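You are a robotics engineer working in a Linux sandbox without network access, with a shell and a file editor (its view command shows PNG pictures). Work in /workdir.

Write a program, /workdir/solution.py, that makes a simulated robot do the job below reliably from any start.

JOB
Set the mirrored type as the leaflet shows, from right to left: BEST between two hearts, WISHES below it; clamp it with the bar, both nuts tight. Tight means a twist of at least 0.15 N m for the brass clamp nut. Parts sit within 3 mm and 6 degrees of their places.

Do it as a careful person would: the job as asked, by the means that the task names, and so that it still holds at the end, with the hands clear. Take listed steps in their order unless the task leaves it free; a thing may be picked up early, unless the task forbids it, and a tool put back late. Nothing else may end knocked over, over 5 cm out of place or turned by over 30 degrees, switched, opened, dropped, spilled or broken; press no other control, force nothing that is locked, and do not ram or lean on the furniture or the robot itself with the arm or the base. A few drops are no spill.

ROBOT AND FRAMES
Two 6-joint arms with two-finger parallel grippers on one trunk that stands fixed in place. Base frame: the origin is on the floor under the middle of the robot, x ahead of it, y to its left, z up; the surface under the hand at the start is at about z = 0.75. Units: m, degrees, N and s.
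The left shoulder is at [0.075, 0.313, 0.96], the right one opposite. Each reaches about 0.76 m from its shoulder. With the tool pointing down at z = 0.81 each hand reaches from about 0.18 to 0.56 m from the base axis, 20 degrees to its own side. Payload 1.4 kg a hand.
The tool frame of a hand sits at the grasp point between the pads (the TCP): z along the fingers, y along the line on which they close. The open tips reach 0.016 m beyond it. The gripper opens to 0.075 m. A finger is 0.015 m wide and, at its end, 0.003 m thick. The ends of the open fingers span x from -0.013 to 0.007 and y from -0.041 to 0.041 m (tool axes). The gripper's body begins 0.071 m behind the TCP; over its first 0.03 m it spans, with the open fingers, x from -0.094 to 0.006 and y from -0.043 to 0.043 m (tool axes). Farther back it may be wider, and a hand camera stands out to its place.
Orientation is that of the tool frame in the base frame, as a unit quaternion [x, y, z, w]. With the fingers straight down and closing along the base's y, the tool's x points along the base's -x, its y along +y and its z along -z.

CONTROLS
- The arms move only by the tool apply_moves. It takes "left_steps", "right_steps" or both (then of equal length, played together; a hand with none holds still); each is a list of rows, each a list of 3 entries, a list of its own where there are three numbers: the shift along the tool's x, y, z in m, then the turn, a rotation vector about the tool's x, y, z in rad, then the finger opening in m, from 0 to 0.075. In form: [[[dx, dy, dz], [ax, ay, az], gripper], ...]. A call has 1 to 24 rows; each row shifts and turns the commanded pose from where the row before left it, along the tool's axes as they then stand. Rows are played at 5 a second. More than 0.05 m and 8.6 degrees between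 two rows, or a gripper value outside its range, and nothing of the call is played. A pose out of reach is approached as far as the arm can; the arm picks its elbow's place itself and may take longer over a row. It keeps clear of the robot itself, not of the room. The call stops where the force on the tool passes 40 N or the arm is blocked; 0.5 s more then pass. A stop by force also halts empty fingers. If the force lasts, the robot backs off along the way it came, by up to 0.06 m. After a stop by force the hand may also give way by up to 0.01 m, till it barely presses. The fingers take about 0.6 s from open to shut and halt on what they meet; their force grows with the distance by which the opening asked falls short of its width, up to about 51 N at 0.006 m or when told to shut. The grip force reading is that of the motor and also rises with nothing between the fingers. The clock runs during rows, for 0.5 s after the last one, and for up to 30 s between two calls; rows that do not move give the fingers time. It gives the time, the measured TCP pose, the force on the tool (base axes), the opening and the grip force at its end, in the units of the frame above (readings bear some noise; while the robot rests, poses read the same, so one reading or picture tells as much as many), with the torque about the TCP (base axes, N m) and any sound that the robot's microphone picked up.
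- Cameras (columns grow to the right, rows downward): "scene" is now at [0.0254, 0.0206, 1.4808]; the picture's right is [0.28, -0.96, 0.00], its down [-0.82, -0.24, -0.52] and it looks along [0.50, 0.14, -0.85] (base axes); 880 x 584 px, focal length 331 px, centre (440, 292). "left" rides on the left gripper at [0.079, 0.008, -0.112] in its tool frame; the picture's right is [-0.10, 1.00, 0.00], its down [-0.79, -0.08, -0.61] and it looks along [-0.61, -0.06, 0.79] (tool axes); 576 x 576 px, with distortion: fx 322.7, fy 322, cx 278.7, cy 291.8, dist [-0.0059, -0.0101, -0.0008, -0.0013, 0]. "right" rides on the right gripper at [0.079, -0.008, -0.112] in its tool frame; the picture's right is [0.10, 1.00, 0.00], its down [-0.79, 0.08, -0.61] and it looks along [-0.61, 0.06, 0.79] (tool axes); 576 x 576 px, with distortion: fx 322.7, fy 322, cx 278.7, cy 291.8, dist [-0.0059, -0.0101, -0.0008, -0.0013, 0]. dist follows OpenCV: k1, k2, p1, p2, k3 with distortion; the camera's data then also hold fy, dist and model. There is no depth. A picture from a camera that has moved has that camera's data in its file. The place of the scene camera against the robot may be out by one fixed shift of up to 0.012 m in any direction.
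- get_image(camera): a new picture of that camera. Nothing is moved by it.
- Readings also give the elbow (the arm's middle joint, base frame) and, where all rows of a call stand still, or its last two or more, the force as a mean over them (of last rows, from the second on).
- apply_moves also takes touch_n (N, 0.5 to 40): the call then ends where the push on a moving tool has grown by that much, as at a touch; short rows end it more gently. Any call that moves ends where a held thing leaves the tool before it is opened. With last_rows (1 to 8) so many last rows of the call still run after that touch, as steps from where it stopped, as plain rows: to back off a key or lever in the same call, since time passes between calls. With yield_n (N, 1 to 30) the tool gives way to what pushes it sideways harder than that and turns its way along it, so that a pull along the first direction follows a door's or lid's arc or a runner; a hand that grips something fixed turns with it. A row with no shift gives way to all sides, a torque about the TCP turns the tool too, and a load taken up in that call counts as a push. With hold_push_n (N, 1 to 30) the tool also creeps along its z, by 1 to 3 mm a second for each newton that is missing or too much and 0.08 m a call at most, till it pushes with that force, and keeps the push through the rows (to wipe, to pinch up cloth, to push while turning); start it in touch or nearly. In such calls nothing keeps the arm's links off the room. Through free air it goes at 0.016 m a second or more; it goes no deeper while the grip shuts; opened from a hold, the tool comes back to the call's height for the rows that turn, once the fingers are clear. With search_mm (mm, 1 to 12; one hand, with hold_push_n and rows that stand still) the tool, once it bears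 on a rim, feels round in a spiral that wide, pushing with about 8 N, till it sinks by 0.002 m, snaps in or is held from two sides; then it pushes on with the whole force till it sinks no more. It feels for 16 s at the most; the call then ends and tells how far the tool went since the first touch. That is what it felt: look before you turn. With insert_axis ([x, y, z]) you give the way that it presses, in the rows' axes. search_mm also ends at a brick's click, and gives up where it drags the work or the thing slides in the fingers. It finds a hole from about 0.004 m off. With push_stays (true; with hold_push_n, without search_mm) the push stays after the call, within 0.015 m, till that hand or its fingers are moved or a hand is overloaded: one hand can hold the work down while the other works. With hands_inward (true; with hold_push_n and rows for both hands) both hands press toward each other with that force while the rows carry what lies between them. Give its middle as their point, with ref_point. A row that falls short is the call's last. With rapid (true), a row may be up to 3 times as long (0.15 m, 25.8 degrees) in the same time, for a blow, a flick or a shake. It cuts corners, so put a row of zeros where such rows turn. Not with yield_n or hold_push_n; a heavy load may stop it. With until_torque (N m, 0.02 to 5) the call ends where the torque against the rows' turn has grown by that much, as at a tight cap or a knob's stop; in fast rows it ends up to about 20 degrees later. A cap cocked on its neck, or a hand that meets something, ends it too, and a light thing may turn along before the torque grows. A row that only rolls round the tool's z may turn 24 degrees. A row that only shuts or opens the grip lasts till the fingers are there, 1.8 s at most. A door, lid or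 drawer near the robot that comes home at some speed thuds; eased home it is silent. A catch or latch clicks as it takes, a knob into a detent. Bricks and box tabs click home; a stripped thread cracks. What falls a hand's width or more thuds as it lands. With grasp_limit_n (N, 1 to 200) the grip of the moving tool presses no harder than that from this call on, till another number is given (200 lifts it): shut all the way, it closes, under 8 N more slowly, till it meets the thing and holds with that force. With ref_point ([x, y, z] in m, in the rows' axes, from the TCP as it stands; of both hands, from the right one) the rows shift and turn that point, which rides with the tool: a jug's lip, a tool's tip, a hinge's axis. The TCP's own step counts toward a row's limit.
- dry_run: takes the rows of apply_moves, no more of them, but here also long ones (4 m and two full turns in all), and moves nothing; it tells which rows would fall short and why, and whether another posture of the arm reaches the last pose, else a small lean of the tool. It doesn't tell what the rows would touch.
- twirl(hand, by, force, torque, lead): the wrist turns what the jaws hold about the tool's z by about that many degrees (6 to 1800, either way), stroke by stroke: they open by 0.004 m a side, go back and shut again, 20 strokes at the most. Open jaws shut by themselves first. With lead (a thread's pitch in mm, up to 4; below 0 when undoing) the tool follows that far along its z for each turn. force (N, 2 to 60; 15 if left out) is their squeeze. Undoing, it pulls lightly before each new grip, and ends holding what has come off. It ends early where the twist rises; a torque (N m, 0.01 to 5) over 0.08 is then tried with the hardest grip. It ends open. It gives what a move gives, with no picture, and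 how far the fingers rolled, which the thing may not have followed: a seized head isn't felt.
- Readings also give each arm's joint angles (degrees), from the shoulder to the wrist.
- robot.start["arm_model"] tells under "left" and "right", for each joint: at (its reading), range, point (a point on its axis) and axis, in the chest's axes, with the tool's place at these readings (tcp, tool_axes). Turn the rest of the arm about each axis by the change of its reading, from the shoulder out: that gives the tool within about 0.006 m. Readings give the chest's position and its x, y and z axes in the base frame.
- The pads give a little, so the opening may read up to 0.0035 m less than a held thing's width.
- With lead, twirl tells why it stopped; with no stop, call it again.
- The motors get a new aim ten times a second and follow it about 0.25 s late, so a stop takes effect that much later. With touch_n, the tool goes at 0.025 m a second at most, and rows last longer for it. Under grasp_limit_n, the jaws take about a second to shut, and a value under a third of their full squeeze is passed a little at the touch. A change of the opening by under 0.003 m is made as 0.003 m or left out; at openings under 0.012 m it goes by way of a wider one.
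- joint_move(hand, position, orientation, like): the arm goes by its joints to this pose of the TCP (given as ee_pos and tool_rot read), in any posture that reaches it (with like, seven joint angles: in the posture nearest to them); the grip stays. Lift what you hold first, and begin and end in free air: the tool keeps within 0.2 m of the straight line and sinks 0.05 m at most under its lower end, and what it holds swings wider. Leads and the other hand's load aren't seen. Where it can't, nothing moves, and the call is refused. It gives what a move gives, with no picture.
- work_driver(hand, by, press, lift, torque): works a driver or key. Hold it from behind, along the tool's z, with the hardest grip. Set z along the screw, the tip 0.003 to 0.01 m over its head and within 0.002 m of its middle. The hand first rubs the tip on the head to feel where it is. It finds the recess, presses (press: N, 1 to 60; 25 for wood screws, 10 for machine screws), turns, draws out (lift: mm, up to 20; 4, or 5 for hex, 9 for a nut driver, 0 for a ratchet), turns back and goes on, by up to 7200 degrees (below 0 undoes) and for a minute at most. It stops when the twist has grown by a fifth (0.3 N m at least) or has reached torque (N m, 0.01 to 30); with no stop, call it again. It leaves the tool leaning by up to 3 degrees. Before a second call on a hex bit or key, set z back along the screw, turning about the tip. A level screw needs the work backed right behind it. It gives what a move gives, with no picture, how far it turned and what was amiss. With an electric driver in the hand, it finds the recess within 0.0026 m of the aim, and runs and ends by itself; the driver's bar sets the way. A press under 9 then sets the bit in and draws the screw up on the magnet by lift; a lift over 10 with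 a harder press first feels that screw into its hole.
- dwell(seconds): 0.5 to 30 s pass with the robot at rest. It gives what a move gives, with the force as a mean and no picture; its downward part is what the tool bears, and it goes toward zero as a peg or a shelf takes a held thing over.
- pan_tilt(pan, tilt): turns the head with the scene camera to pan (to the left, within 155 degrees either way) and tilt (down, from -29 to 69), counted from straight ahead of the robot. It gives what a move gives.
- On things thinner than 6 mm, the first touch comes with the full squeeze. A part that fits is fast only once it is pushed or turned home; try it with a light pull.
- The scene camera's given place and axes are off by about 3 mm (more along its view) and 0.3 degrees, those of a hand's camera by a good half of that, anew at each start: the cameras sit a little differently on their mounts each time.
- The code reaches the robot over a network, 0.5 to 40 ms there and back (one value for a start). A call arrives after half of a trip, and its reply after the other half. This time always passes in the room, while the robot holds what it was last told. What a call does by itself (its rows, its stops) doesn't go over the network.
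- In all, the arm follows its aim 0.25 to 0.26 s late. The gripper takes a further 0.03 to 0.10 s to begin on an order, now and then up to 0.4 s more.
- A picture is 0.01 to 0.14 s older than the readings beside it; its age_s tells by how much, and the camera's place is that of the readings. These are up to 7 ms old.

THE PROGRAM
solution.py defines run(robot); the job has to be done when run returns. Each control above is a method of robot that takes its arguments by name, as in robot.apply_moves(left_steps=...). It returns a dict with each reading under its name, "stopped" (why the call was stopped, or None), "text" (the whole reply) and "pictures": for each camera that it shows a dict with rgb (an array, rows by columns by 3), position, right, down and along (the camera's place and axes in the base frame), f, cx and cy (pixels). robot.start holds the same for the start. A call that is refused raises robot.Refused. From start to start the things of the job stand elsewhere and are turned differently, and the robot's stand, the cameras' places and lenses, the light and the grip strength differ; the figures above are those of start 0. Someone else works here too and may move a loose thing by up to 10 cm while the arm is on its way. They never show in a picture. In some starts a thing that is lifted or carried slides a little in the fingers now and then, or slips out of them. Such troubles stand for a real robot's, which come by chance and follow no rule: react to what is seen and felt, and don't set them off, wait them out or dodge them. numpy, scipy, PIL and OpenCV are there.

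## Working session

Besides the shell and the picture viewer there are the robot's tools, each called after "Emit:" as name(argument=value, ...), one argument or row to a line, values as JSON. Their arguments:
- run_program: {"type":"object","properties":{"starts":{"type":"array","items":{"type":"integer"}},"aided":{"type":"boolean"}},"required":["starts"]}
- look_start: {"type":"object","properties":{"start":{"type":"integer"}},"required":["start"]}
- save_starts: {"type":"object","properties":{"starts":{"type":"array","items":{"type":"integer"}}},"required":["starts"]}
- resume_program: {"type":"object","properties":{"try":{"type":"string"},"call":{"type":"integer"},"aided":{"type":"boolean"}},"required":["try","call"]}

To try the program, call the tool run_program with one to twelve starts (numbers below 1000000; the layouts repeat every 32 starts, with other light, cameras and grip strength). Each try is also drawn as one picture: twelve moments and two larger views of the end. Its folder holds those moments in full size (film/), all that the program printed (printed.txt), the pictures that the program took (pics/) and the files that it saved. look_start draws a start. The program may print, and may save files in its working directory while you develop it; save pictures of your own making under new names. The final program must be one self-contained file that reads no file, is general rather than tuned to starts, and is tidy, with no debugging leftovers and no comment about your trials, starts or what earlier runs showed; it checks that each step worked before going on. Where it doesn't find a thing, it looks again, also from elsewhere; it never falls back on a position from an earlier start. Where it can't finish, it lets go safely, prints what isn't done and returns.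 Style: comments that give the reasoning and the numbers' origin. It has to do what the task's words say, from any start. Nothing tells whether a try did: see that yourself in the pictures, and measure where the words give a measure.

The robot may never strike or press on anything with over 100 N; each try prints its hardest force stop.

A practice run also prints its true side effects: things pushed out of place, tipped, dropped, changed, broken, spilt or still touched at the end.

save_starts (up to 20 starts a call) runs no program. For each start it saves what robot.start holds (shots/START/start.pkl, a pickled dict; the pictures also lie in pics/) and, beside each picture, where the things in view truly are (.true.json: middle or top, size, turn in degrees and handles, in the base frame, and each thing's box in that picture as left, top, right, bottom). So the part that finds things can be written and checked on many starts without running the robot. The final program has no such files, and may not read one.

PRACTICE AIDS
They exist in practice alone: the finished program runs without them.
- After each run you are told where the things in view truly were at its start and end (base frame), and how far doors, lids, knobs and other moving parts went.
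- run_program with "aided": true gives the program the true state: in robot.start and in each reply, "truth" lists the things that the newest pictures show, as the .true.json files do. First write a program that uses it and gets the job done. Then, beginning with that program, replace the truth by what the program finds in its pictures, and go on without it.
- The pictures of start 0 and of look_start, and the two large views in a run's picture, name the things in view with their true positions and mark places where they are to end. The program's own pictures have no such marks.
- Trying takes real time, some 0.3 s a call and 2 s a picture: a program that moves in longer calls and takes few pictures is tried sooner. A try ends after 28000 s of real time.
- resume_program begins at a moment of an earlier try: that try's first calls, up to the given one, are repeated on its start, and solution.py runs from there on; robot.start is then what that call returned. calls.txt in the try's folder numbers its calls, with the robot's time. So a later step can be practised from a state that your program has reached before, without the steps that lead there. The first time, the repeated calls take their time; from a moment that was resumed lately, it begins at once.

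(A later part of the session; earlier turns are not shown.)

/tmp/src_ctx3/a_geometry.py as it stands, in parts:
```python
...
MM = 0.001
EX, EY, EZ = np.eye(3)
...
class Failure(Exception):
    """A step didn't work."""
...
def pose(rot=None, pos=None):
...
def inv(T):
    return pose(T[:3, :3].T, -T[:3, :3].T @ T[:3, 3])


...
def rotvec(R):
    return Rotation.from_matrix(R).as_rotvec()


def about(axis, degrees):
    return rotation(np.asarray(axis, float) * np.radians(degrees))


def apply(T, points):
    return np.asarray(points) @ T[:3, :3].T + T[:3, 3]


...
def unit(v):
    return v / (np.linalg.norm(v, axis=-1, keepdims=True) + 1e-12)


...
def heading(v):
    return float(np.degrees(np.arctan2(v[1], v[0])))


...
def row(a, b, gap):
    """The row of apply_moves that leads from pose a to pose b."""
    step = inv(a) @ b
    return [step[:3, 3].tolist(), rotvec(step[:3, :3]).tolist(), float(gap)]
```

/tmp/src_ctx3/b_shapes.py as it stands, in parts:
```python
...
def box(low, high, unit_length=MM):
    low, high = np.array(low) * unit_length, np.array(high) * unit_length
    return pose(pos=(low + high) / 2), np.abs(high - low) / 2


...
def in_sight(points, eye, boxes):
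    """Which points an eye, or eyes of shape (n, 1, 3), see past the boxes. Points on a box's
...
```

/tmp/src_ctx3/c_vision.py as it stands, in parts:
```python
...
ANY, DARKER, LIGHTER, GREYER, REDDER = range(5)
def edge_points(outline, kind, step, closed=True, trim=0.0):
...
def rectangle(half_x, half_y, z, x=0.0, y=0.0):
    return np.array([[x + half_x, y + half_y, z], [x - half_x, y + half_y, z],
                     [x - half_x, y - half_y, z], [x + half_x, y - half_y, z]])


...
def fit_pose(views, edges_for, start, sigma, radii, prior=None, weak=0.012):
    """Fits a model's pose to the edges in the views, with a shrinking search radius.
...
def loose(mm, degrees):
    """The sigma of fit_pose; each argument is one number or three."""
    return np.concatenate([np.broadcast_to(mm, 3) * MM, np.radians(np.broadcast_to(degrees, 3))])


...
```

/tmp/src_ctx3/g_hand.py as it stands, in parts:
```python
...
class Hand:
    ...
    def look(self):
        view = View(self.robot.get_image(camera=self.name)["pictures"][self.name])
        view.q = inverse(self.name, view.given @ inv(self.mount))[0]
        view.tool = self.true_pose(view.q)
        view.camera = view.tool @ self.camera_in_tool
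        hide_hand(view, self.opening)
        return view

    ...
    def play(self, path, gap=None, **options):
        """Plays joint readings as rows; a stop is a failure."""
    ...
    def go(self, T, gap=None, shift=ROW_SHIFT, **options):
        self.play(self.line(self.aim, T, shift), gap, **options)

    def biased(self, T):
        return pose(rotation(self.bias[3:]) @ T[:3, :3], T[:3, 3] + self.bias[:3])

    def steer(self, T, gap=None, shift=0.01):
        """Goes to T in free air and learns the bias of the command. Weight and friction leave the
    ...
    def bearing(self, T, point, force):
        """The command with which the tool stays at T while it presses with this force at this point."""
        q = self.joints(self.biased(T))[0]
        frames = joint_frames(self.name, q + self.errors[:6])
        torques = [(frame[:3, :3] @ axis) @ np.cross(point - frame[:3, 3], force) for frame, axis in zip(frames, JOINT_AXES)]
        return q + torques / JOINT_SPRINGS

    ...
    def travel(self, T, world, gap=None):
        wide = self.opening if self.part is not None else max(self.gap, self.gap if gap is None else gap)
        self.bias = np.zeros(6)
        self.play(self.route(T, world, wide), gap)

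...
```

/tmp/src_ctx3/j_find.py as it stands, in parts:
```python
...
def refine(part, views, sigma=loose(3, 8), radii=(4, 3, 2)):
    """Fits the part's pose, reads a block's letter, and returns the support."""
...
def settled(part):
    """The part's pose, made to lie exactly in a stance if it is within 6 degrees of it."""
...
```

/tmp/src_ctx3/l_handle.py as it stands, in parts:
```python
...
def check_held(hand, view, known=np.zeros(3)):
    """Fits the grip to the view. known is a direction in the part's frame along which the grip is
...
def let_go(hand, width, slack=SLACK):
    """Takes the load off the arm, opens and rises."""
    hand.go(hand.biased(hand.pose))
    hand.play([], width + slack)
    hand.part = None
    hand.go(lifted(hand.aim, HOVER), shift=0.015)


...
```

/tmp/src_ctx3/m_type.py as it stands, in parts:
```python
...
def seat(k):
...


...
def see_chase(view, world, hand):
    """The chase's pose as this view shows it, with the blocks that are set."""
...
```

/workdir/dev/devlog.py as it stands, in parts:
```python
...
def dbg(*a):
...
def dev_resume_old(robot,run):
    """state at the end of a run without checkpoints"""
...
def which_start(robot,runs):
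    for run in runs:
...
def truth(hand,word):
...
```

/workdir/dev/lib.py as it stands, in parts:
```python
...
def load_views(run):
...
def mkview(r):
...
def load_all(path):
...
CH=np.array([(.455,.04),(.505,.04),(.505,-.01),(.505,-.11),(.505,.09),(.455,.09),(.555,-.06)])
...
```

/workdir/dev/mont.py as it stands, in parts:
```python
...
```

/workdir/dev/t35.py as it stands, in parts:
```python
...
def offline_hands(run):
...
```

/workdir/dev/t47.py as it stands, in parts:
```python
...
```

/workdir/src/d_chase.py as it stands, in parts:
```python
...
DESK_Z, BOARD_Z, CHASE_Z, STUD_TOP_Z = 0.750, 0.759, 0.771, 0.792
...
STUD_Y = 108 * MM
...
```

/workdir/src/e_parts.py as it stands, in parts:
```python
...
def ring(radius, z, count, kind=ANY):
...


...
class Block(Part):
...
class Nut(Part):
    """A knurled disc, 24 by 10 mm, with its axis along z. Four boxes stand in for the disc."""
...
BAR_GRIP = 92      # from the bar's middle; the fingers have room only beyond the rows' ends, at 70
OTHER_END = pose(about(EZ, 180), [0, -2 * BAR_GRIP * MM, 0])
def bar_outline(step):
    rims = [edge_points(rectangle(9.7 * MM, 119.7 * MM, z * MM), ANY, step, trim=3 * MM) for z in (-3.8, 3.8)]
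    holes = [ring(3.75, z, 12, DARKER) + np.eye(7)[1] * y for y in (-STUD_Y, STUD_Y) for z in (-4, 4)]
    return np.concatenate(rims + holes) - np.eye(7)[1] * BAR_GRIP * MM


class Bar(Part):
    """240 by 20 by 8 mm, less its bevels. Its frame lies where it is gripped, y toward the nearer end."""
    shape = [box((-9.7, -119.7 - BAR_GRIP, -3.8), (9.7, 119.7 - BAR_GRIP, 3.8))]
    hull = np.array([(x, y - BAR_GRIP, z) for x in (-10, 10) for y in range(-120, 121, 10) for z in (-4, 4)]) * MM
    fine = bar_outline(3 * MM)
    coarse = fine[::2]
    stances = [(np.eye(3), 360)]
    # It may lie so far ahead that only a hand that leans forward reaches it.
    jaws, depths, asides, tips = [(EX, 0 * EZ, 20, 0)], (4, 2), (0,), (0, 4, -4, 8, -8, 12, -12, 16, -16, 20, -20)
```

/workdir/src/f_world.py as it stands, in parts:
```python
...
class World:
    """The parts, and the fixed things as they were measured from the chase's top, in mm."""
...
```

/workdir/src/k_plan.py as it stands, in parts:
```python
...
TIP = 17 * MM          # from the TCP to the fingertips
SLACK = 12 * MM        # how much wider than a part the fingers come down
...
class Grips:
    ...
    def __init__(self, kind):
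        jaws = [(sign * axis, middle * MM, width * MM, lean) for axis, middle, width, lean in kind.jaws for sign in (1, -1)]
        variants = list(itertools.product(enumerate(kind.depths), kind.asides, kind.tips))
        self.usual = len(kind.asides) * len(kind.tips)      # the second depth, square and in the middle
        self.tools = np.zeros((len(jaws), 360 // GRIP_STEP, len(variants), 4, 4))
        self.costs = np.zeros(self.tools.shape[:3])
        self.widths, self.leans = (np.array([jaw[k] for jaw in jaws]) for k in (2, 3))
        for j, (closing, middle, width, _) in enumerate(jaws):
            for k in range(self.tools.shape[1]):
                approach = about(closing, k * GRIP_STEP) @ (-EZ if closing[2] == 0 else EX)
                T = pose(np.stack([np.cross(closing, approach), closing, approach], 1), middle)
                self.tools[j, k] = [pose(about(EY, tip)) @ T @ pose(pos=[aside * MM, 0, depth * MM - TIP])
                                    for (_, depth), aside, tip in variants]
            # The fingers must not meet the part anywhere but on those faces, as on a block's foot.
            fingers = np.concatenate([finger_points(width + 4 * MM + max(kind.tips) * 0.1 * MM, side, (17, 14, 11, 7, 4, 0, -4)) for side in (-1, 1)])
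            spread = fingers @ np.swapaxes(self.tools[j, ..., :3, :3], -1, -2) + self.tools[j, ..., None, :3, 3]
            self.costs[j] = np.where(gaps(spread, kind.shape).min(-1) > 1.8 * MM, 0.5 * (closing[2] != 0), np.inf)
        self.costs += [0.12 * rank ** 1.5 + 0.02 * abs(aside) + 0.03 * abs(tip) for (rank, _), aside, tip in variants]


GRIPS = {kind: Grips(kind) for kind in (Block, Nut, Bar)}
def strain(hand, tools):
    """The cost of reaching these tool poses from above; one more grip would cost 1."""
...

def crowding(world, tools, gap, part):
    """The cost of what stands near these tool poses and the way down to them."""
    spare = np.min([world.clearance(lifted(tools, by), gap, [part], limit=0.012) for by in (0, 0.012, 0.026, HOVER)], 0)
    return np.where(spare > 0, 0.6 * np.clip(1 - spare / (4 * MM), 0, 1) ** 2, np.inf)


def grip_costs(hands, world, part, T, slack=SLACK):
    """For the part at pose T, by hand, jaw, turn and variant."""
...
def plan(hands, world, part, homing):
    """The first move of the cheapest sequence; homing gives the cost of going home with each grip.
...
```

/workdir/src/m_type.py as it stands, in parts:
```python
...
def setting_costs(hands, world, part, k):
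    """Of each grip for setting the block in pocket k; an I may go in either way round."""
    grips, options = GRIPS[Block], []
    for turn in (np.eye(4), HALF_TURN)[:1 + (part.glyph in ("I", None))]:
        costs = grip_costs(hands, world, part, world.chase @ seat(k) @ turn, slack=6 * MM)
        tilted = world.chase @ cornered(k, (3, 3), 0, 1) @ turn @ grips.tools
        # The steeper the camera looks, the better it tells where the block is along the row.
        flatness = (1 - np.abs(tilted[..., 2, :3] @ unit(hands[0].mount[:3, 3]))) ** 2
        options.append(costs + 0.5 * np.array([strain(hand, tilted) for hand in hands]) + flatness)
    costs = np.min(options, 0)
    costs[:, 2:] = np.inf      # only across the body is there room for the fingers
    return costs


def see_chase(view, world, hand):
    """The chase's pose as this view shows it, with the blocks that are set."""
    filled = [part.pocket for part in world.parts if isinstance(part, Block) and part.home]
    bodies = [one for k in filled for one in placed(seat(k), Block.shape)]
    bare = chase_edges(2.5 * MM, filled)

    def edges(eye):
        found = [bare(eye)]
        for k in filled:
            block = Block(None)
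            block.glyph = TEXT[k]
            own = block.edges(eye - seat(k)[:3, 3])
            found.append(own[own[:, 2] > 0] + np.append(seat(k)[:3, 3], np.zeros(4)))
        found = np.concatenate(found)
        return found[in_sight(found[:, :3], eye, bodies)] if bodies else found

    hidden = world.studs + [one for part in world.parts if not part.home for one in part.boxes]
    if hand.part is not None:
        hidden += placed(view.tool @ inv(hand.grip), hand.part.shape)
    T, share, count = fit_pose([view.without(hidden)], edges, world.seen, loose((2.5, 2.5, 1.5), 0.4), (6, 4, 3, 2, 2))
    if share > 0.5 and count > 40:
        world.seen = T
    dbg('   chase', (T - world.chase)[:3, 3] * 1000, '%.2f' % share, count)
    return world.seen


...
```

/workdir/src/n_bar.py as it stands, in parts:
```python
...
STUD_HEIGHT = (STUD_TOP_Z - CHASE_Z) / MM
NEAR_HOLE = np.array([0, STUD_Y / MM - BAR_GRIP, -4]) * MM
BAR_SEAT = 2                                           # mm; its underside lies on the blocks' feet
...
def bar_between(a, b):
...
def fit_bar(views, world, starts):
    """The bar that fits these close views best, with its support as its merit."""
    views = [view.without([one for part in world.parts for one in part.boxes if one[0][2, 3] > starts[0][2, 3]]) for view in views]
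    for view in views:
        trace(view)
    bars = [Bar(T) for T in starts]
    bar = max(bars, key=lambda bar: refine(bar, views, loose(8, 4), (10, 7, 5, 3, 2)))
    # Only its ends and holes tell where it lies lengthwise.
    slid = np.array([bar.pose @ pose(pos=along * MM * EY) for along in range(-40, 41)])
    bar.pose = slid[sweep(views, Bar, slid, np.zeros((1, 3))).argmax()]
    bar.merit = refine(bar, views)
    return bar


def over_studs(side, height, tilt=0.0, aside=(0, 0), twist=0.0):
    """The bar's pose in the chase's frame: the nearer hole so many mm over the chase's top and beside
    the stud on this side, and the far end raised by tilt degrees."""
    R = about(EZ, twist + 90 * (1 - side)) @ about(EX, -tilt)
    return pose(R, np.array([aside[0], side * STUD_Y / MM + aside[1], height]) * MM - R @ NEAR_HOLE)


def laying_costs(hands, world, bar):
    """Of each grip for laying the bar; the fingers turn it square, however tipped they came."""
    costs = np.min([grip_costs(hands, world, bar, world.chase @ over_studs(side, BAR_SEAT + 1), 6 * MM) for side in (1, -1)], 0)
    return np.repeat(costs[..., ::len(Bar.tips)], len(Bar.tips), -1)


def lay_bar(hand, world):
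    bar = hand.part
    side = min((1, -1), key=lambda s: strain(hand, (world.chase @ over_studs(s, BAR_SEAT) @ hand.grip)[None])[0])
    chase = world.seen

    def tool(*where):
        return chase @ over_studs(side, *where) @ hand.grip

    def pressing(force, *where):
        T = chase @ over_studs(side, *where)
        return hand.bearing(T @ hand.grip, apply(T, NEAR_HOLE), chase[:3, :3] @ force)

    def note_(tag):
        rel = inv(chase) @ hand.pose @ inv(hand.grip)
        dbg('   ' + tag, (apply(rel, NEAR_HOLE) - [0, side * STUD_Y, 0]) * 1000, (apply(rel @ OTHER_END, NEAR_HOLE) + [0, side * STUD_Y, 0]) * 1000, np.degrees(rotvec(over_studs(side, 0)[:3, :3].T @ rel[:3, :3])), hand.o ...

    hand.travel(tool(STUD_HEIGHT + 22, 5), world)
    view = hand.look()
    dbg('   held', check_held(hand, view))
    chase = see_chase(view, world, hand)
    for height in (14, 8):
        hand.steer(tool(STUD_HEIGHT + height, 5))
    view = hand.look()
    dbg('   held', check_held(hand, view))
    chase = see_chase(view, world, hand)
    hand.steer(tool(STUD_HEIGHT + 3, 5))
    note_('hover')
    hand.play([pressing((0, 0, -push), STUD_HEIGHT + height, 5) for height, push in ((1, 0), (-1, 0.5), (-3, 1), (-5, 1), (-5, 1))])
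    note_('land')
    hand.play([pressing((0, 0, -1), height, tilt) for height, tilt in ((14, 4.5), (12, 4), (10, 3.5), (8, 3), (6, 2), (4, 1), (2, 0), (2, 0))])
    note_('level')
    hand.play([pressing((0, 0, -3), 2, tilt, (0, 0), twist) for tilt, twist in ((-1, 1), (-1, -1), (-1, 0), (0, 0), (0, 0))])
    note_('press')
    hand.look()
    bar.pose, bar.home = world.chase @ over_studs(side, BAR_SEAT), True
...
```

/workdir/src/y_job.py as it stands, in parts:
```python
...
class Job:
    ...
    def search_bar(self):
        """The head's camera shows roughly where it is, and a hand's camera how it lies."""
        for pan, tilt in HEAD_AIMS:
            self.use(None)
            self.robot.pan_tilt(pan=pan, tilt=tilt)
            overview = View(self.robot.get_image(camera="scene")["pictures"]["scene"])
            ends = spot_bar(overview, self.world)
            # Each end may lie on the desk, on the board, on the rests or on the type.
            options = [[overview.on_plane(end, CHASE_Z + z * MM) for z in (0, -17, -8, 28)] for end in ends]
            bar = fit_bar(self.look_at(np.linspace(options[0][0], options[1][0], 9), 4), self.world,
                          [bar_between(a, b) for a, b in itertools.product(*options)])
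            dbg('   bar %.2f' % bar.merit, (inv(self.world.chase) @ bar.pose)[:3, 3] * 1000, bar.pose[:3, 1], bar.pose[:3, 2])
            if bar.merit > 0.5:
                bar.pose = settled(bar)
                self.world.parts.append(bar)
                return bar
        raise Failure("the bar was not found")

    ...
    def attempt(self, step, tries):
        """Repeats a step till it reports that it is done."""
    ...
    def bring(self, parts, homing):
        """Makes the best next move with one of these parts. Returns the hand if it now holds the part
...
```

View /tmp/a.png

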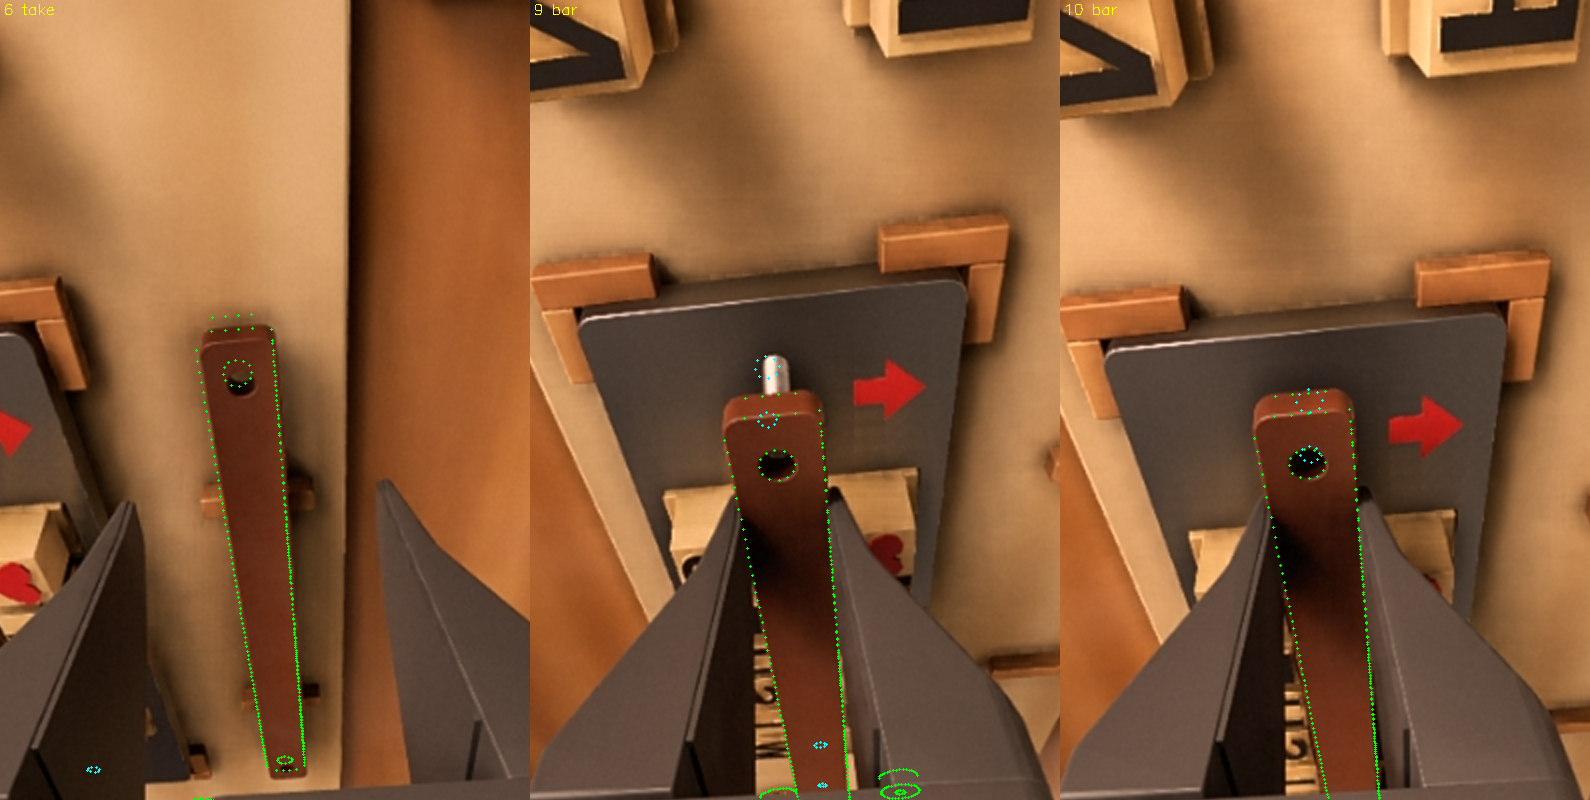

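```bash
cd /workdir/dev; grep -h took ../runs/017_start[02]/dev.txt | awk '{print $NF}' | sort | uniq -c | tr '\n' ' '; cat > t48.py <<'EOF'
from lib import *
R=load_views('018_start0');C=pickle.load(open('/workdir/runs/018_start0/C.pkl','rb'))['C']
def outline(hx,hy,hz,r=3.75,step=3*MM):
    rims = [edge_points(rectangle(hx * MM, hy * MM, z * MM), ANY, step, trim=3 * MM) for z in (-hz, hz)]
    holes = [ring(r, z, 12, DARKER) + np.eye(7)[1] * y for y in (-STUD_Y, STUD_Y) for z in (-4, 4)]
    E=np.concatenate(rims + holes) - np.eye(7)[1] * BAR_GRIP * MM
    sh=[box((-hx,-hy-92,-hz),(hx,hy-92,hz))]
    return lambda eye:E[in_sight(E[:,:3],eye,sh)]
for i in (6,7,9,10):
    r=R[i];v=mkview(r);T0=[p[1] for p in r['parts'] if p[0]=='Bar'][0]
    if i>6: v.free[:385]=1
    for hx in (9.3,9.5,9.7,10):
        T,s,n=fit_pose([v],outline(hx,119.7,3.8),T0,loose(6,(3,.3,3)),(8,6,4,3,2,2,2))
        l=inv(C)@T;print(i,hx,'%.2f'%s,n,l[:3,3]*1000,np.degrees(rotvec(l[:3,:3])),'in tool',(inv(v.tool)@T)[:3,3]*1000)
EOF
python3 t48.py
```

```text
      1 0.019       5 0.0192       1 0.0193       1 0.0209       9 0.021       8 0.0211      17 0.0212       1 0.0218       1 0.0292 6 9.3 0.94 256 [100.21  96.61   4.98] [ 0.08 -0.02 -0.05] in tool [ 6.92 -2.79 53.5 ]
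6 9.5 0.95 256 [100.    93.48   1.52] [-0.47 -0.01 -0.01] in tool [ 4.42 -3.05 57.45]
6 9.7 0.95 256 [99.79 91.71 -1.7 ] [-1.14  0.01  0.03] in tool [ 3.23 -3.29 60.92]
6 10 0.93 262 [99.51 89.48 -6.69] [-2.04  0.01  0.07] in tool [ 1.88 -3.63 66.21]
7 9.3 0.91 161 [100.62  92.8   43.96] [-2.33 -0.03  0.68] in tool [ 2.58 -0.77 11.13]
7 9.5 0.91 163 [100.48  91.67  42.1 ] [-2.05 -0.03  0.65] in tool [ 1.81 -0.91 13.15]
7 9.7 0.90 168 [100.36  90.66  40.39] [-1.69 -0.02  0.6 ] in tool [ 1.11 -1.03 15.01]
7 10 0.88 176 [100.16  88.22  37.52] [-1.28 -0.02  0.55] in tool [-0.79 -1.24 18.27]
9 9.3 0.94 160 [-0.19 96.95 37.68] [-5.79 -0.4   0.43] in tool [ 2.55 -0.67 11.2 ]
9 9.5 0.96 165 [-0.33 95.62 35.74] [-5.52 -0.39  0.41] in tool [ 1.72 -0.83 13.4 ]
9 9.7 0.97 168 [-0.47 94.33 33.96] [-5.3  -0.39  0.39] in tool [ 0.89 -0.99 15.43]
9 10 0.94 173 [-0.73 91.18 30.69] [-5.23 -0.39  0.4 ] in tool [-1.39 -1.27 19.36]
10 9.3 0.93 143 [-0.85 95.84 24.95] [-5.22 -0.54  0.46] in tool [ 2.57 -0.51  9.3 ]
10 9.5 0.93 146 [-0.99 94.38 22.59] [-5.26 -0.54  0.47] in tool [ 1.5  -0.69 11.86]
10 9.7 0.93 149 [-1.16 93.46 20.99] [-5.11 -0.55  0.46] in tool [ 0.84 -0.87 13.58]
10 10 0.89 154 [-1.36 91.92 18.49] [-4.86 -0.53  0.45] in tool [-0.3  -1.11 16.29]
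```

```bash
cd /workdir/dev; python3 - <<'EOF'
from lib import *
R=load_views('018_start0');C=pickle.load(open('/workdir/runs/018_start0/C.pkl','rb'))['C']
for i in range(6,12):
    r=R[i];T0=[p[1] for p in r['parts'] if p[0]=='Bar'][0];l=inv(C)@T0
    print(i,r['clock'],l[:3,3]*1000,np.degrees(rotvec(l[:3,:3])),'tool z',r['tool'][:3,2],np.degrees(r['q']))
for m in load_all('/workdir/runs/018_start0/moves.pkl')[-9:]: print(m['clock'],np.degrees(m['q']),np.degrees(m['cmd']-m['q']),m['F'],m['gap'])
EOF
tail -24 ../runs/018_start0/calls.txt | tr '\n' ';'
```

```text
6 793.2 [98.88 92.38 -2.2 ] [ 0.   -0.    0.01] tool z [ 0.01 -0.17 -0.99] [-20.02  61.23  44.72  65.59  -9.51 -66.38]
7 799.1 [101.4   89.24  40.87] [ 0.16 -0.01  0.21] tool z [ 0.   -0.18 -0.98] [-20.64  62.3   43.43  66.04  -9.91 -65.96]
8 800.9 [ 3.24 94.23 47.  ] [-5.06  0.02  0.36] tool z [-0.   -0.24 -0.97] [-23.15  35.56  90.16  44.14 -13.23 -63.26]
9 802.5 [-0.51 94.06 34.23] [-5.59 -0.38  0.44] tool z [ 0.01 -0.24 -0.97] [-23.62  35.75  92.84  40.88 -12.89 -62.79]
10 808.5 [-1.27 93.2  19.18] [-0.47 -0.49  0.77] tool z [ 0.01 -0.15 -0.99] [-25.81  38.88  91.36  40.81  -8.28 -60.59]
11 811.4 [ 0. 92.  6.] [0. 0. 0.] tool z [ 0.   -0.15 -0.99] [-25.84  34.98  88.24  48.05  -8.22 -60.51]
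802.5 [-23.57  35.64  92.99  40.94 -13.02 -62.87] [ 0.01 -0.2   0.53 -0.5  -0.08  0.03] [-0.3, 0.0, 0.8] 0.0184
803.3 [-23.7   36.15  93.22  39.97 -13.09 -62.86] [-0.04  0.01  0.45 -0.41 -0.    0.04] [-0.4, 1.2, -0.2] 0.0184
804.9 [-23.67  36.88  94.    38.83 -13.07 -62.86] [ 0.03  0.56  0.45 -0.64 -0.09  0.08] [0.0, -0.3, 2.3] 0.0184
807.0 [-25.45  38.64  91.62  40.87  -9.25 -60.98] [-0.32  2.31  0.78 -2.4   0.68 -0.04] [-2.9, 1.8, 7.7] 0.0184
808.5 [-25.83  38.79  91.52  40.88  -8.42 -60.58] [ 0.06  2.71  1.19 -2.44 -0.56 -0.42] [-3.2, 2.0, 9.6] 0.0184
809.3 [-25.78  38.52  91.41  41.12  -8.35 -60.63] [-0.05  0.21  0.57 -0.67 -0.09  0.09] [2.3, -2.0, 1.8] 0.0184
810.2 [-25.75  38.54  91.43  41.09  -8.36 -60.66] [-0.08  0.19  0.55 -0.64 -0.09  0.12] [1.2, -0.2, 0.1] 0.0264
811.4 [-25.82  34.92  88.33  48.16  -8.36 -60.62] [ 0.03 -0.17 -0.79  0.72 -0.09  0.04] [2.2, -0.1, 0.4] 0.0264
814.0 [ 26.58   1.6  114.29  59.7   -0.32 -44.06] [ 0.54 -0.47  0.28  0.28  0.08 -0.02] [1.8, 0.7, 1.1] 0.0264
700 797.2 s apply_moves;701 797.9 s apply_moves;702 799.1 s apply_moves;703 799.1 s get_image;704 800.9 s apply_moves;705 800.9 s get_image;706 801.8 s apply_moves;707 802.5 s apply_moves;708 802.5 s get_image;709 803.3 s apply_moves;710 803.3 s get_image;711 804.9 s apply_moves;712 804.9 s get_image;713 807.0 s apply_moves;714 807.0 s get_image;715 808.5 s apply_moves;716 808.6 s get_image;717 808.6 s get_image;718 809.3 s apply_moves;719 810.2 s apply_moves;720 811.4 s apply_moves;721 811.4 s get_image;722 811.4 s get_image;723 814.0 s apply_moves;
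```

```bash
cd /workdir
python3 - <<'EOF'
def sub(f,a,b,n=1):
    s=open(f).read();assert a in s,(f,a);open(f,'w').write(s.replace(a,b,n))
sub('src/e_parts.py','rectangle(9.7 * MM, 119.7 * MM','rectangle(9.45 * MM, 119.7 * MM')
sub('src/e_parts.py','box((-9.7, -119.7 - BAR_GRIP, -3.8), (9.7, 119.7 - BAR_GRIP, 3.8))','box((-9.45, -119.7 - BAR_GRIP, -3.8), (9.45, 119.7 - BAR_GRIP, 3.8))')
sub('src/e_parts.py','[(EX, 0 * EZ, 20, 0)], (4, 2)','[(EX, 0 * EZ, 19.2, 0)], (4, 2)')
sub('src/e_parts.py','"""240 by 20 by 8 mm','"""240 by 19 by 8 mm')
sub('src/k_plan.py','for axis, middle, width, lean in kind.jaws for sign in (1, -1)]','for sign in (1, -1) for axis, middle, width, lean in kind.jaws]')
sub('src/m_type.py','''        # The steeper the camera looks, the better it tells where the block is along the row.
        flatness = (1 - np.abs(tilted[..., 2, :3] @ unit(hands[0].mount[:3, 3]))) ** 2
        options.append(costs + 0.5 * np.array([strain(hand, tilted) for hand in hands]) + flatness)
''','''        options.append(costs + 0.5 * np.array([strain(hand, tilted) for hand in hands]) + obliqueness(hands[0], tilted) ** 4)
''')
sub('src/m_type.py','costs[:, 2:] = np.inf ','costs[:, np.abs(grips.tools[:, 0, 0, 0, 1]) < 0.5] = np.inf ')
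sub('src/k_plan.py','''def crowding(''','''def obliqueness(hand, tools):
    """The sine of the angle between the vertical and the camera's sight to the fingertips. A picture
    tells a held part's range only to 2 mm, and this share of that goes sideways."""
    return np.sqrt(1 - (tools[..., 2, :3] @ unit(hand.mount[:3, 3] - TIP * EZ)) ** 2)


def crowding(''')
sub('src/m_type.py','obliqueness(hands[0], tilted) ** 4','0.6 * obliqueness(hands[0], tilted) ** 4')
sub('src/m_type.py','''if not part.home for one in part.boxes]''','''if not (part.home and isinstance(part, Block)) for one in part.boxes]''')
s=open('src/n_bar.py').read()
a=s.index('def laying_costs')
s=s[:a]+'''def laying_costs(hands, world, bar):
    """Of each grip for laying the bar; the fingers turn it square, however tipped they came."""
    seats = [world.chase @ over_studs(side, BAR_SEAT + 1) for side in (1, -1)]
    costs = np.min([grip_costs(hands, world, bar, T, 6 * MM) for T in seats], 0)
    costs += 1.5 * obliqueness(hands[0], seats[0] @ GRIPS[Bar].tools) ** 2
    return np.repeat(costs[..., ::len(Bar.tips)], len(Bar.tips), -1)


def lay_bar(hand, world):
    bar = hand.part
    side = min((1, -1), key=lambda s: strain(hand, (world.chase @ over_studs(s, BAR_SEAT) @ hand.grip)[None])[0])
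    chase = world.seen

    def tool(*where):
        return chase @ over_studs(side, *where) @ hand.grip

    def pressing(force, *where):
        T = chase @ over_studs(side, *where)
        return hand.bearing(T @ hand.grip, apply(T, NEAR_HOLE), chase[:3, :3] @ force)

    def note_(tag):
        rel = inv(chase) @ hand.pose @ inv(hand.grip)
        dbg('   ' + tag, (apply(rel, NEAR_HOLE) - [0, side * STUD_Y, 0]) * 1000, (apply(rel @ OTHER_END, NEAR_HOLE) + [0, side * STUD_Y, 0]) * 1000, np.degrees(rotvec(over_studs(side, 0)[:3, :3].T @ rel[:3, :3])), hand.opening, truth(hand, 'bar'))

    hand.travel(tool(STUD_HEIGHT + 22, 6), world)
    for aside in ((0, 0), (0, -2.5), (0, 2.5), (0, 0), (1.5, 0), (-1.5, 0)):
        for height in (15, 9):
            hand.steer(tool(STUD_HEIGHT + height, 6, aside))
        view = hand.look()
        dbg('   held', check_held(hand, view))
        chase = see_chase(view, world, hand)
        hand.steer(tool(STUD_HEIGHT + 3, 6, aside))
        note_('hover')
        hand.play([pressing((0, 0, 0), height, tilt, aside) for height, tilt in ((22, 6), (20, 6), (18, 6), (16, 5.5), (14, 5), (12, 4.5), (10, 4), (10, 4))])
        note_('land')
        if apply(inv(chase) @ hand.pose @ inv(hand.grip), NEAR_HOLE)[2] < 14 * MM:
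            break
        hand.go(hand.biased(tool(STUD_HEIGHT + 22, 6)), shift=0.01)
    else:
        raise Failure("the bar didn't go over its stud")
    hand.play([pressing((0, 0, -1), height, tilt) for height, tilt in ((8, 3), (6, 2), (4, 1), (2, 0), (2, 0))])
    note_('level')
    hand.play([pressing((0, 0, -3), 2, tilt, (0, 0), twist) for tilt, twist in ((-1, 1), (-1, -1), (-1, 0), (0, 0), (0, 0))])
    note_('press')
    hand.look()
    bar.pose, bar.home = world.chase @ over_studs(side, BAR_SEAT), True
    world.parts.append(bar)
    let_go(hand, hand.width, 6 * MM)
    hand.look()
    dbg('   end', truth(hand, 'bar'))
'''
s=s.replace('''    bar.merit = refine(bar, views)
    return bar
''','''    bar.merit = refine(bar, views)
    # If it lies level, its height is known better from what it lies on: the rests, the board or the desk.
    ends = apply(bar.pose, [[0, 0, 0], OTHER_END[:3, 3]])
    for z in (CHASE_Z, BOARD_Z + 4 * MM, DESK_Z + 4 * MM):
        if np.abs(ends[:, 2] - z).max() < 4 * MM:
            bar.pose = bar_between(*(ends * [1, 1, 0] + z * EZ))
            bar.merit = refine(bar, views, loose((3, 3, 0.1), (0.05, 0.05, 2)))
    return bar
''')
open('src/n_bar.py','w').write(s)
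sub('src/y_job.py','''                bar.pose = settled(bar)
''','')
EOF
cat > src/o_nuts.py <<'EOF'
# ---------------------------------------------------------------- the nuts
# A hand that points straight down hardly reaches the studs, so it may lean, and it turns the nut in
# strokes round the stud's axis rather than round its own.

NUT_SEAT = BAR_SEAT + 8 + 5      # mm from the chase's top to the middle of a nut that lies on the bar
NUT_START = STUD_HEIGHT + 5      # and of one that lies on the stud's tip
JAW_STEP = 15                    # degrees between a nut's jaws
FLIP = pose(about(EX, 180))


def on_stud(side, height, yaw=0.0, aside=(0, 0)):
    return pose(about(EZ, yaw), np.array([aside[0], side * STUD_Y / MM + aside[1], height]) * MM)


def strokes(costs):
    """From costs by hand and heading, those of clockwise strokes by length (1 to 10 steps), hand and first heading."""
    worst = np.maximum.accumulate([np.roll(costs, step, 1) for step in range(11)])[1:]
    return worst + (3.0 / np.arange(1, 11)).reshape(-1, *[1] * costs.ndim)


def starting_costs(hands, world, nut, side):
    """Of each grip for putting the nut on the stud and giving it a first stroke, either face up."""
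    options = []
    for flip in (np.eye(4), FLIP):
        T = world.chase @ on_stud(side, NUT_START - 3) @ flip
        costs = grip_costs(hands, world, nut, T) + 1.5 * obliqueness(hands[0], T @ GRIPS[Nut].tools) ** 2
        options.append(strokes(costs).min((0, 2), keepdims=True)[0] + 0 * GRIPS[Nut].widths[:, None, None])
    return np.min(options, 0)


def start_nut(hand, world, side):
    nut = hand.part
    if hand.grip[2, 2] > 0:
        hand.grip = FLIP @ hand.grip
    tools = np.array([world.chase @ on_stud(side, NUT_START - 3, yaw) @ hand.grip for yaw in range(0, 360, JAW_STEP)])
    costs = strokes((strain(hand, tools) + crowding(world, tools, hand.width + SLACK, nut))[None])[:, 0]
    steps, first = np.unravel_index(costs.argmin(), costs.shape)
    first, length = first * JAW_STEP, (steps + 1) * JAW_STEP
    dbg('   first stroke', first, length, costs.min())
    chase = world.seen

    def tool(height, turn=0.0, aside=(0, 0)):
        return chase @ on_stud(side, height, first - turn, aside) @ hand.grip

    def pressing(push, *where):
        return hand.bearing(tool(*where), apply(chase, [0, side * STUD_Y, STUD_HEIGHT * MM]), -push * EZ)

    def note_(tag):
        rel = inv(chase) @ hand.pose @ inv(hand.grip)
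        dbg('   ' + tag, (rel[:3, 3] - [0, side * STUD_Y, 0]) * 1000, rel[:3, 2], '%.1f' % heading(rel[:3, 0]), hand.opening, hand.reply[hand.name + '_ft_torque'], truth(hand, 'nut'), hand.reply.get('sound'))

    hand.travel(tool(NUT_START + 25), world)
    for height in (16, 9):
        hand.steer(tool(NUT_START + height))
    view = hand.look()
    dbg('   held', check_held(hand, view))
    chase = see_chase(view, world, hand)
    hand.steer(tool(NUT_START + 3))
    note_('hover')
    hand.play([pressing(push, NUT_START + height) for height, push in ((1, 0), (-1, 0), (-2, 1), (-2, 2), (-2, 3), (-2, 3))])
    note_('land')
    hand.look()
    hand.play([pressing(3, NUT_START - 2, turn) for turn in np.linspace(0, length, length // 7 + 1)[1:]])
    note_('turned')
    dbg(hand.reply['text'])
    hand.look()
    nut.pose, nut.side = chase @ on_stud(side, NUT_START - 2), side
    world.parts.append(nut)
    let_go(hand, hand.width)
    hand.look()
    note_('free')
EOF
cat >> src/y_job.py <<'EOF'

    def screw(self, side):
        nuts = [part for part in self.world.parts if isinstance(part, Nut) and not part.home]
        hand = self.bring(nuts, lambda part: starting_costs(self.hands, self.world, part, side))
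        if hand is not None:
            hand.tag = 'nut'
            start_nut(hand, self.world, side)
        return hand is not None
EOF
cat >> dev/devlog.py <<'EOF'

def checkpoint(job,name):
    st=dict(hands=[{k:v for k,v in h.__dict__.items() if k not in('robot','blank','part','reply')}|dict(part=None if h.part is None else (type(h.part).__name__,h.part.__dict__)) for h in job.hands],
            parts=[(type(p).__name__,p.__dict__) for p in job.world.parts],C=job.world.chase,seen=job.world.seen,clock=max(h.reply['clock'] for h in job.hands),
            start={'pictures':{h.name:dict(rgb=h.blank.rgb,f=h.blank.focal[0],fy=h.blank.focal[1],cx=h.blank.centre[0]+.5,cy=h.blank.centre[1]+.5,dist=h.blank.dist,right=h.blank.given[:3,0],down=h.blank.given[:3,1],along=h.blank.given[:3,2],position=h.blank.given[:3,3]) for h in job.hands},
                   **{h.name+'_ee_pos':h.blank.tool[:3,3] for h in job.hands},**{h.name+'_tool_rot':Rotation.from_matrix(h.blank.tool[:3,:3]).as_quat() for h in job.hands}})
    pickle.dump(st,open('cp_%s.pkl'%name,'wb'));dbg('CHECKPOINT',name,'t=%.1f'%st['clock'])
def dev_restore(robot):
    import glob
    best=None
    for f in sorted(glob.glob('/workdir/runs/*/cp_*.pkl')):
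        st=pickle.load(open(f,'rb'))
        if abs(st['clock']-robot.start['clock'])<.3 and all(np.linalg.norm(h['command'][:3,3]-robot.start[h['name']+'_ee_pos'])<.02 for h in st['hands']): best=st;dbg('restored',f)
    st=best;job=Job(types.SimpleNamespace(start=st['start']));job.robot=robot
    def mk(kind,d):
        p=globals()[kind](None);p.__dict__.update(d);return p
    W=job.world=World(st['C']);W.seen=st['seen'];W.parts=[mk(*p) for p in st['parts']]
    pickle.dump(dict(C=st['C']),open('C.pkl','wb'))
    for h,d in zip(job.hands,st['hands']):
        h.__dict__.update(d);h.robot=robot;h.reply=robot.start;h.part=None if d['part'] is None else mk(*d['part'])
        if not h.parked: job.busy=h
    _JOB.append(job);return job
EOF
cat > dev/x_bar.py <<'EOF'
def run(robot):
    job=dev_resume_old(robot,which_start(robot,['017_start0','017_start2']));W=job.world
    job.search_bar()
    job.attempt(job.clamp,1)
    checkpoint(job,'bar')
    job.attempt(lambda: job.screw(-1),3)
    checkpoint(job,'nut')
EOF
python3 dev/build.py dev/devlog.py dev/x_bar.py; cd dev; cat > t49.py <<'EOF'
from lib import *
from t35 import offline_hands
hands=offline_hands('014_start0')
for h in hands: h.errors=np.zeros(18)
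for c in CH:
    C=pose(pos=[*c,CHASE_Z]);W=World(C)
    for k in range(12):
        p=Block(C@seat(k));p.home=True;W.parts.append(p)
    bar=Bar(C@pose(pos=[.096,.092,0]));W.parts.append(bar);o=[]
    for _ in range(2):
        t=grip_costs(hands,W,bar,bar.pose)+laying_costs(hands,W,bar);h,j,k,v=np.unravel_index(t.argmin(),t.shape);tool=bar.pose@GRIPS[Bar].tools[j,k,v]
        o+=['bar %.2f %s obl %.2f tip %d'%(t.min(),hands[h].name,obliqueness(hands[0],tool),Bar.tips[v%11])];bar.pose=bar.pose@OTHER_END
    print(c,o)
    bar.pose=C@over_studs(1,BAR_SEAT);nut=Nut(C@pose(pos=[.04,-.19,-.007]));W.parts.append(nut)
    for side in (-1,1):
        t0=time.time();m=plan(hands,W,nut,starting_costs(hands,W,nut,side))
        s=strokes(np.maximum(*[grip_costs(hands,W,nut,C@on_stud(side,z)) for z in (NUT_SEAT,NUT_START)]));n,h,j,k,v=np.unravel_index(s.argmin(),s.shape)
        tool=GRIPS[Nut].tools[j,k,v]
        print('   nut',side,'%.2f'%m.cost,m.hand.name,m.stopover is None,'obl %.2f'%obliqueness(hands[0],m.grip),'| strokes %.2f'%s.min(),hands[h].name,(n+1)*15,'pitch',np.degrees(np.arcsin(-tool[2,0])).round(),'v',v,'%.1fs'%(time.time()-t0))
EOF
python3 t49.py
```

```text
[0.46 0.04] ['bar 0.61 left obl 0.21 tip 0', 'bar 1.48 right obl 0.06 tip 0']
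   nut -1 2.56 right True obl 0.53 | strokes 0.71 right 150 pitch 10.0 v 6 0.6s
   nut 1 3.09 right False obl 0.53 | strokes 0.58 left 150 pitch -0.0 v 3 0.6s
[0.51 0.04] ['bar 0.82 left obl 0.27 tip -8', 'bar 1.51 right obl 0.10 tip 8']
   nut -1 2.97 right True obl 0.66 | strokes 0.84 right 135 pitch 20.0 v 8 0.5s
   nut 1 3.41 right False obl 0.53 | strokes 0.71 left 150 pitch 10.0 v 6 0.5s
[ 0.51 -0.01] ['bar 1.12 left obl 0.19 tip -8', 'bar 0.97 right obl 0.10 tip 8']
   nut -1 2.70 right True obl 0.66 | strokes 0.72 right 150 pitch 10.0 v 6 0.5s
   nut 1 3.44 right False obl 0.53 | strokes 0.76 left 135 pitch 10.0 v 6 0.5s
[ 0.51 -0.11] ['bar 3.26 right obl 0.81 tip -16', 'bar 0.79 right obl 0.22 tip 8']
   nut -1 2.42 right True obl 0.53 | strokes 0.71 right 150 pitch 10.0 v 6 0.5s
   nut 1 3.60 right True obl 0.78 | strokes 1.01 right 120 pitch 30.0 v 8 0.5s
[0.51 0.09] ['bar 0.79 left obl 0.27 tip -8', 'bar inf left obl 0.53 tip 0']
   nut -1 3.33 right True obl 0.78 | strokes 1.01 right 120 pitch 30.0 v 8 0.5s
   nut 1 3.54 right False obl 0.78 | strokes 0.71 left 150 pitch 10.0 v 6 0.5s
[0.46 0.09] ['bar 0.55 left obl 0.21 tip 0', 'bar 1.83 right obl 0.71 tip 16']
   nut -1 2.72 right True obl 0.66 | strokes 0.74 right 135 pitch 10.0 v 6 0.6s
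   nut 1 3.09 right False obl 0.53 | strokes 0.58 left 150 pitch -0.0 v 3 0.6s
[ 0.56 -0.06] ['bar 2.95 left obl 0.39 tip -20', 'bar 1.53 right obl 0.46 tip 20']
   nut -1 3.18 right True obl 0.78 | strokes 0.88 right 120 pitch 20.0 v 8 0.4s
   nut 1 4.33 right False obl 0.78 | strokes 1.13 left 90 pitch 30.0 v 8 0.4s
```

Emit:
resume_program(
  try="017_start0",
  call=676,
  aided=true,
)

```text
start 0: the program crashed; ended at 838 s after 77 calls; force stops 0; side effects: type bar is still touched; picture: runs/019_start0/film.png
truly, at the start (base frame, m): heart type block middle [0.367, 0.367, 0.76], turned 137.0 degrees; letter b type block middle [0.557, -0.202, 0.774], turned 0.0 degrees; letter e type block middle [0.519, 0.284, 0.774], turned 43.0 degrees; letter s type block middle [0.357, -0.13, 0.765], turned -133.0 degrees; letter t type block middle [0.448, 0.399, 0.76], turned -176.0 degrees; heart type block middle [0.254, -0.139, 0.765], turned -60.0 degrees; letter w type block middle [0.567, 0.391, 0.76], turned 109.0 degrees; letter i type block middle [0.439, -0.214, 0.774], turned -100.0 degrees; letter s type block middle [0.394, -0.264, 0.774], turned 16.0 degrees; letter h type block middle [0.451, -0.287, 0.774], turned 69.0 degrees; letter e type block middle [0.549, 0.22, 0.774], turned -90.0 degrees; letter s type block middle [0.364, 0.301, 0.76], turned -14.0 degrees; clamp bar middle [0.551, 0.04, 0.771], turned -90.0 degrees; brass clamp nut middle [0.499, -0.152, 0.764], turned 17.0 degrees; brass clamp nut middle [0.424, -0.169, 0.764], turned -164.0 degrees; letter a type block middle [0.489, 0.33, 0.774], turned -90.0 degrees
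truly, at the end (base frame, m): heart type block middle [0.476, 0.1, 0.78], turned -90.0 degrees; letter b type block middle [0.476, 0.005, 0.78], turned -91.0 degrees; letter e type block middle [0.432, 0.077, 0.78], turned -89.0 degrees; letter s type block middle [0.476, 0.052, 0.78], turned -90.0 degrees; letter t type block middle [0.476, 0.076, 0.78], turned -90.0 degrees; heart type block middle [0.476, -0.019, 0.78], turned -90.0 degrees; letter w type block middle [0.432, -0.02, 0.78], turned -90.0 degrees; letter i type block middle [0.432, 0.005, 0.78], turned -90.0 degrees; letter s type block middle [0.432, 0.029, 0.78], turned -90.0 degrees; letter h type block middle [0.433, 0.052, 0.78], turned -90.0 degrees; letter e type block middle [0.476, 0.029, 0.78], turned -90.0 degrees; letter s type block middle [0.432, 0.1, 0.78], turned -90.0 degrees; clamp bar middle [0.449, 0.044, 0.848], turned -90.0 degrees; brass clamp nut middle [0.499, -0.152, 0.764], turned 17.0 degrees; brass clamp nut middle [0.424, -0.169, 0.764], turned -164.0 degrees; letter n type block middle [0.429, 0.22, 0.774], turned -90.0 degrees
Traceback (most recent call last):
  File "solution.py", line 2100, in run
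    job.attempt(job.clamp,1)
    ~~~~~~~~~~~^^^^^^^^^^^^^
  File "solution.py", line 1924, in attempt
    raise failure
  File "solution.py", line 1910, in attempt
    if step():
       ~~~~^^
  File "solution.py", line 1957, in clamp
    lay_bar(hand, self.world)
    ~~~~~~~^^^^^^^^^^^^^^^^^^
  File "solution.py", line 1732, in lay_bar
    raise Failure("the bar didn't go over its stud")
<run_path>.Failure: the bar didn't go over its stud
```

```bash
cd /workdir; cat runs/019_start0/dev.txt
```

```text
   bar 0.79 [96.99 92.7   0.21] [ 0.01  1.   -0.  ] [-0.  0.  1.]
## bar left cost 1.77 at [97. 93.  0.] up [ 0. -0.  1.] z [ 0.34 -0.   -0.94] home t=786
   took 0.88 [ 1.67 -0.7  -1.21] 2.2 0.0188
   held 0.7581679389312989
   chase [ 0.04  1.58 -0.3 ] 0.75 483
   hover [-0.78  0.14 24.28] [-1.48  1.37 47.33] [-6.13 -0.15 -0.18] 0.0188 [([0, 6, 33], 3, -90.0)]
   land [ 0.17 -0.5  20.64] [ 0.58  0.64 42.73] [-5.87  0.14  0.1 ] 0.0188 [([1, 5, 30], 3, -89.0)]
   held 0.7261840120663658
   chase [ 0.49  0.17 -0.3 ] 0.71 484
   hover [-0.24 -2.28 24.61] [-1.   -1.01 47.99] [-6.21  0.17 -0.21] 0.0188 [([0, 2, 33], 3, -90.0)]
   land [ 2.63 -5.48 21.37] [ 2.65 -4.33 43.56] [-5.9  -0.53  0.03] 0.0188 [([4, 0, 31], 3, -89.0)]
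   held 0.7662081447963809
   chase [-0.12  1.52 -0.37] 0.74 465
   hover [ 0.97  2.52 23.38] [ 0.31  3.72 46.15] [-6.05 -0.24 -0.16] 0.0188 [([0, 7, 31], 2, -90.0)]
   land [-0.72  0.18 20.32] [-0.33  1.28 42.04] [-5.77  0.21  0.09] 0.0188 [([0, 6, 29], 2, -89.0)]
   held 0.7444148284313732
   chase [-1.1  -0.51 -0.11] 0.75 507
   hover [-0.84 -0.   23.91] [-1.53  1.26 47.23] [-6.2  -0.05 -0.18] 0.0188 [([-2, 4, 32], 2, -90.0)]
   land [ 3.19 -1.45 21.42] [ 1.95 -0.26 44.06] [-6.02 -0.39 -0.31] 0.0186 [([2, 3, 30], 2, -90.0)]
   held 0.7123039215686282
   chase [ 0.05  1.01 -0.01] 0.75 514
   hover [ 0.69 -0.25 23.38] [ 0.23  0.88 45.44] [-5.86  0.09 -0.13] 0.0186 [([0, 5, 30], 2, -90.0)]
   land [ 2.02 -2.36 19.96] [ 0.42 -1.2  42.26] [-5.93 -0.2  -0.41] 0.0186 [([2, 4, 28], 2, -90.0)]
   held 0.733206636500755
   chase [-0.15  0.82  0.75] 0.82 466
   hover [-1.58  1.37 22.55] [-1.6   2.36 43.21] [-5.49 -0.15  0.  ] 0.0186 [([-3, 5, 30], 2, -90.0)]
   land [ 2.75 -2.34 20.66] [ 2.97 -1.21 42.76] [-5.87 -0.73  0.1 ] 0.0186 [([3, 3, 31], 3, -89.0)]
   FAIL: the bar didn't go over its stud
   FAIL: there is no place to put the bar down
   FAIL: there is no place to put the bar down
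```

```bash
cd /workdir/dev; wc -l ../solution.py ../src/*.py | tail -20; python3 show.py 019_start0; python3 t47.py 019_start0 6,8,9
```

```text
  2103 ../solution.py
   148 ../src/a_geometry.py
    73 ../src/b_shapes.py
   225 ../src/c_vision.py
    38 ../src/d_chase.py
   134 ../src/e_parts.py
    44 ../src/f_world.py
   240 ../src/g_hand.py
    57 ../src/h_setup.py
    41 ../src/i_survey.py
   219 ../src/j_find.py
   149 ../src/k_plan.py
   137 ../src/l_handle.py
   109 ../src/m_type.py
   102 ../src/n_bar.py
    71 ../src/o_nuts.py
   164 ../src/y_job.py
  4054 total
0 survey l | 3 survey r | 6 take l | 8 bar l | 14
```

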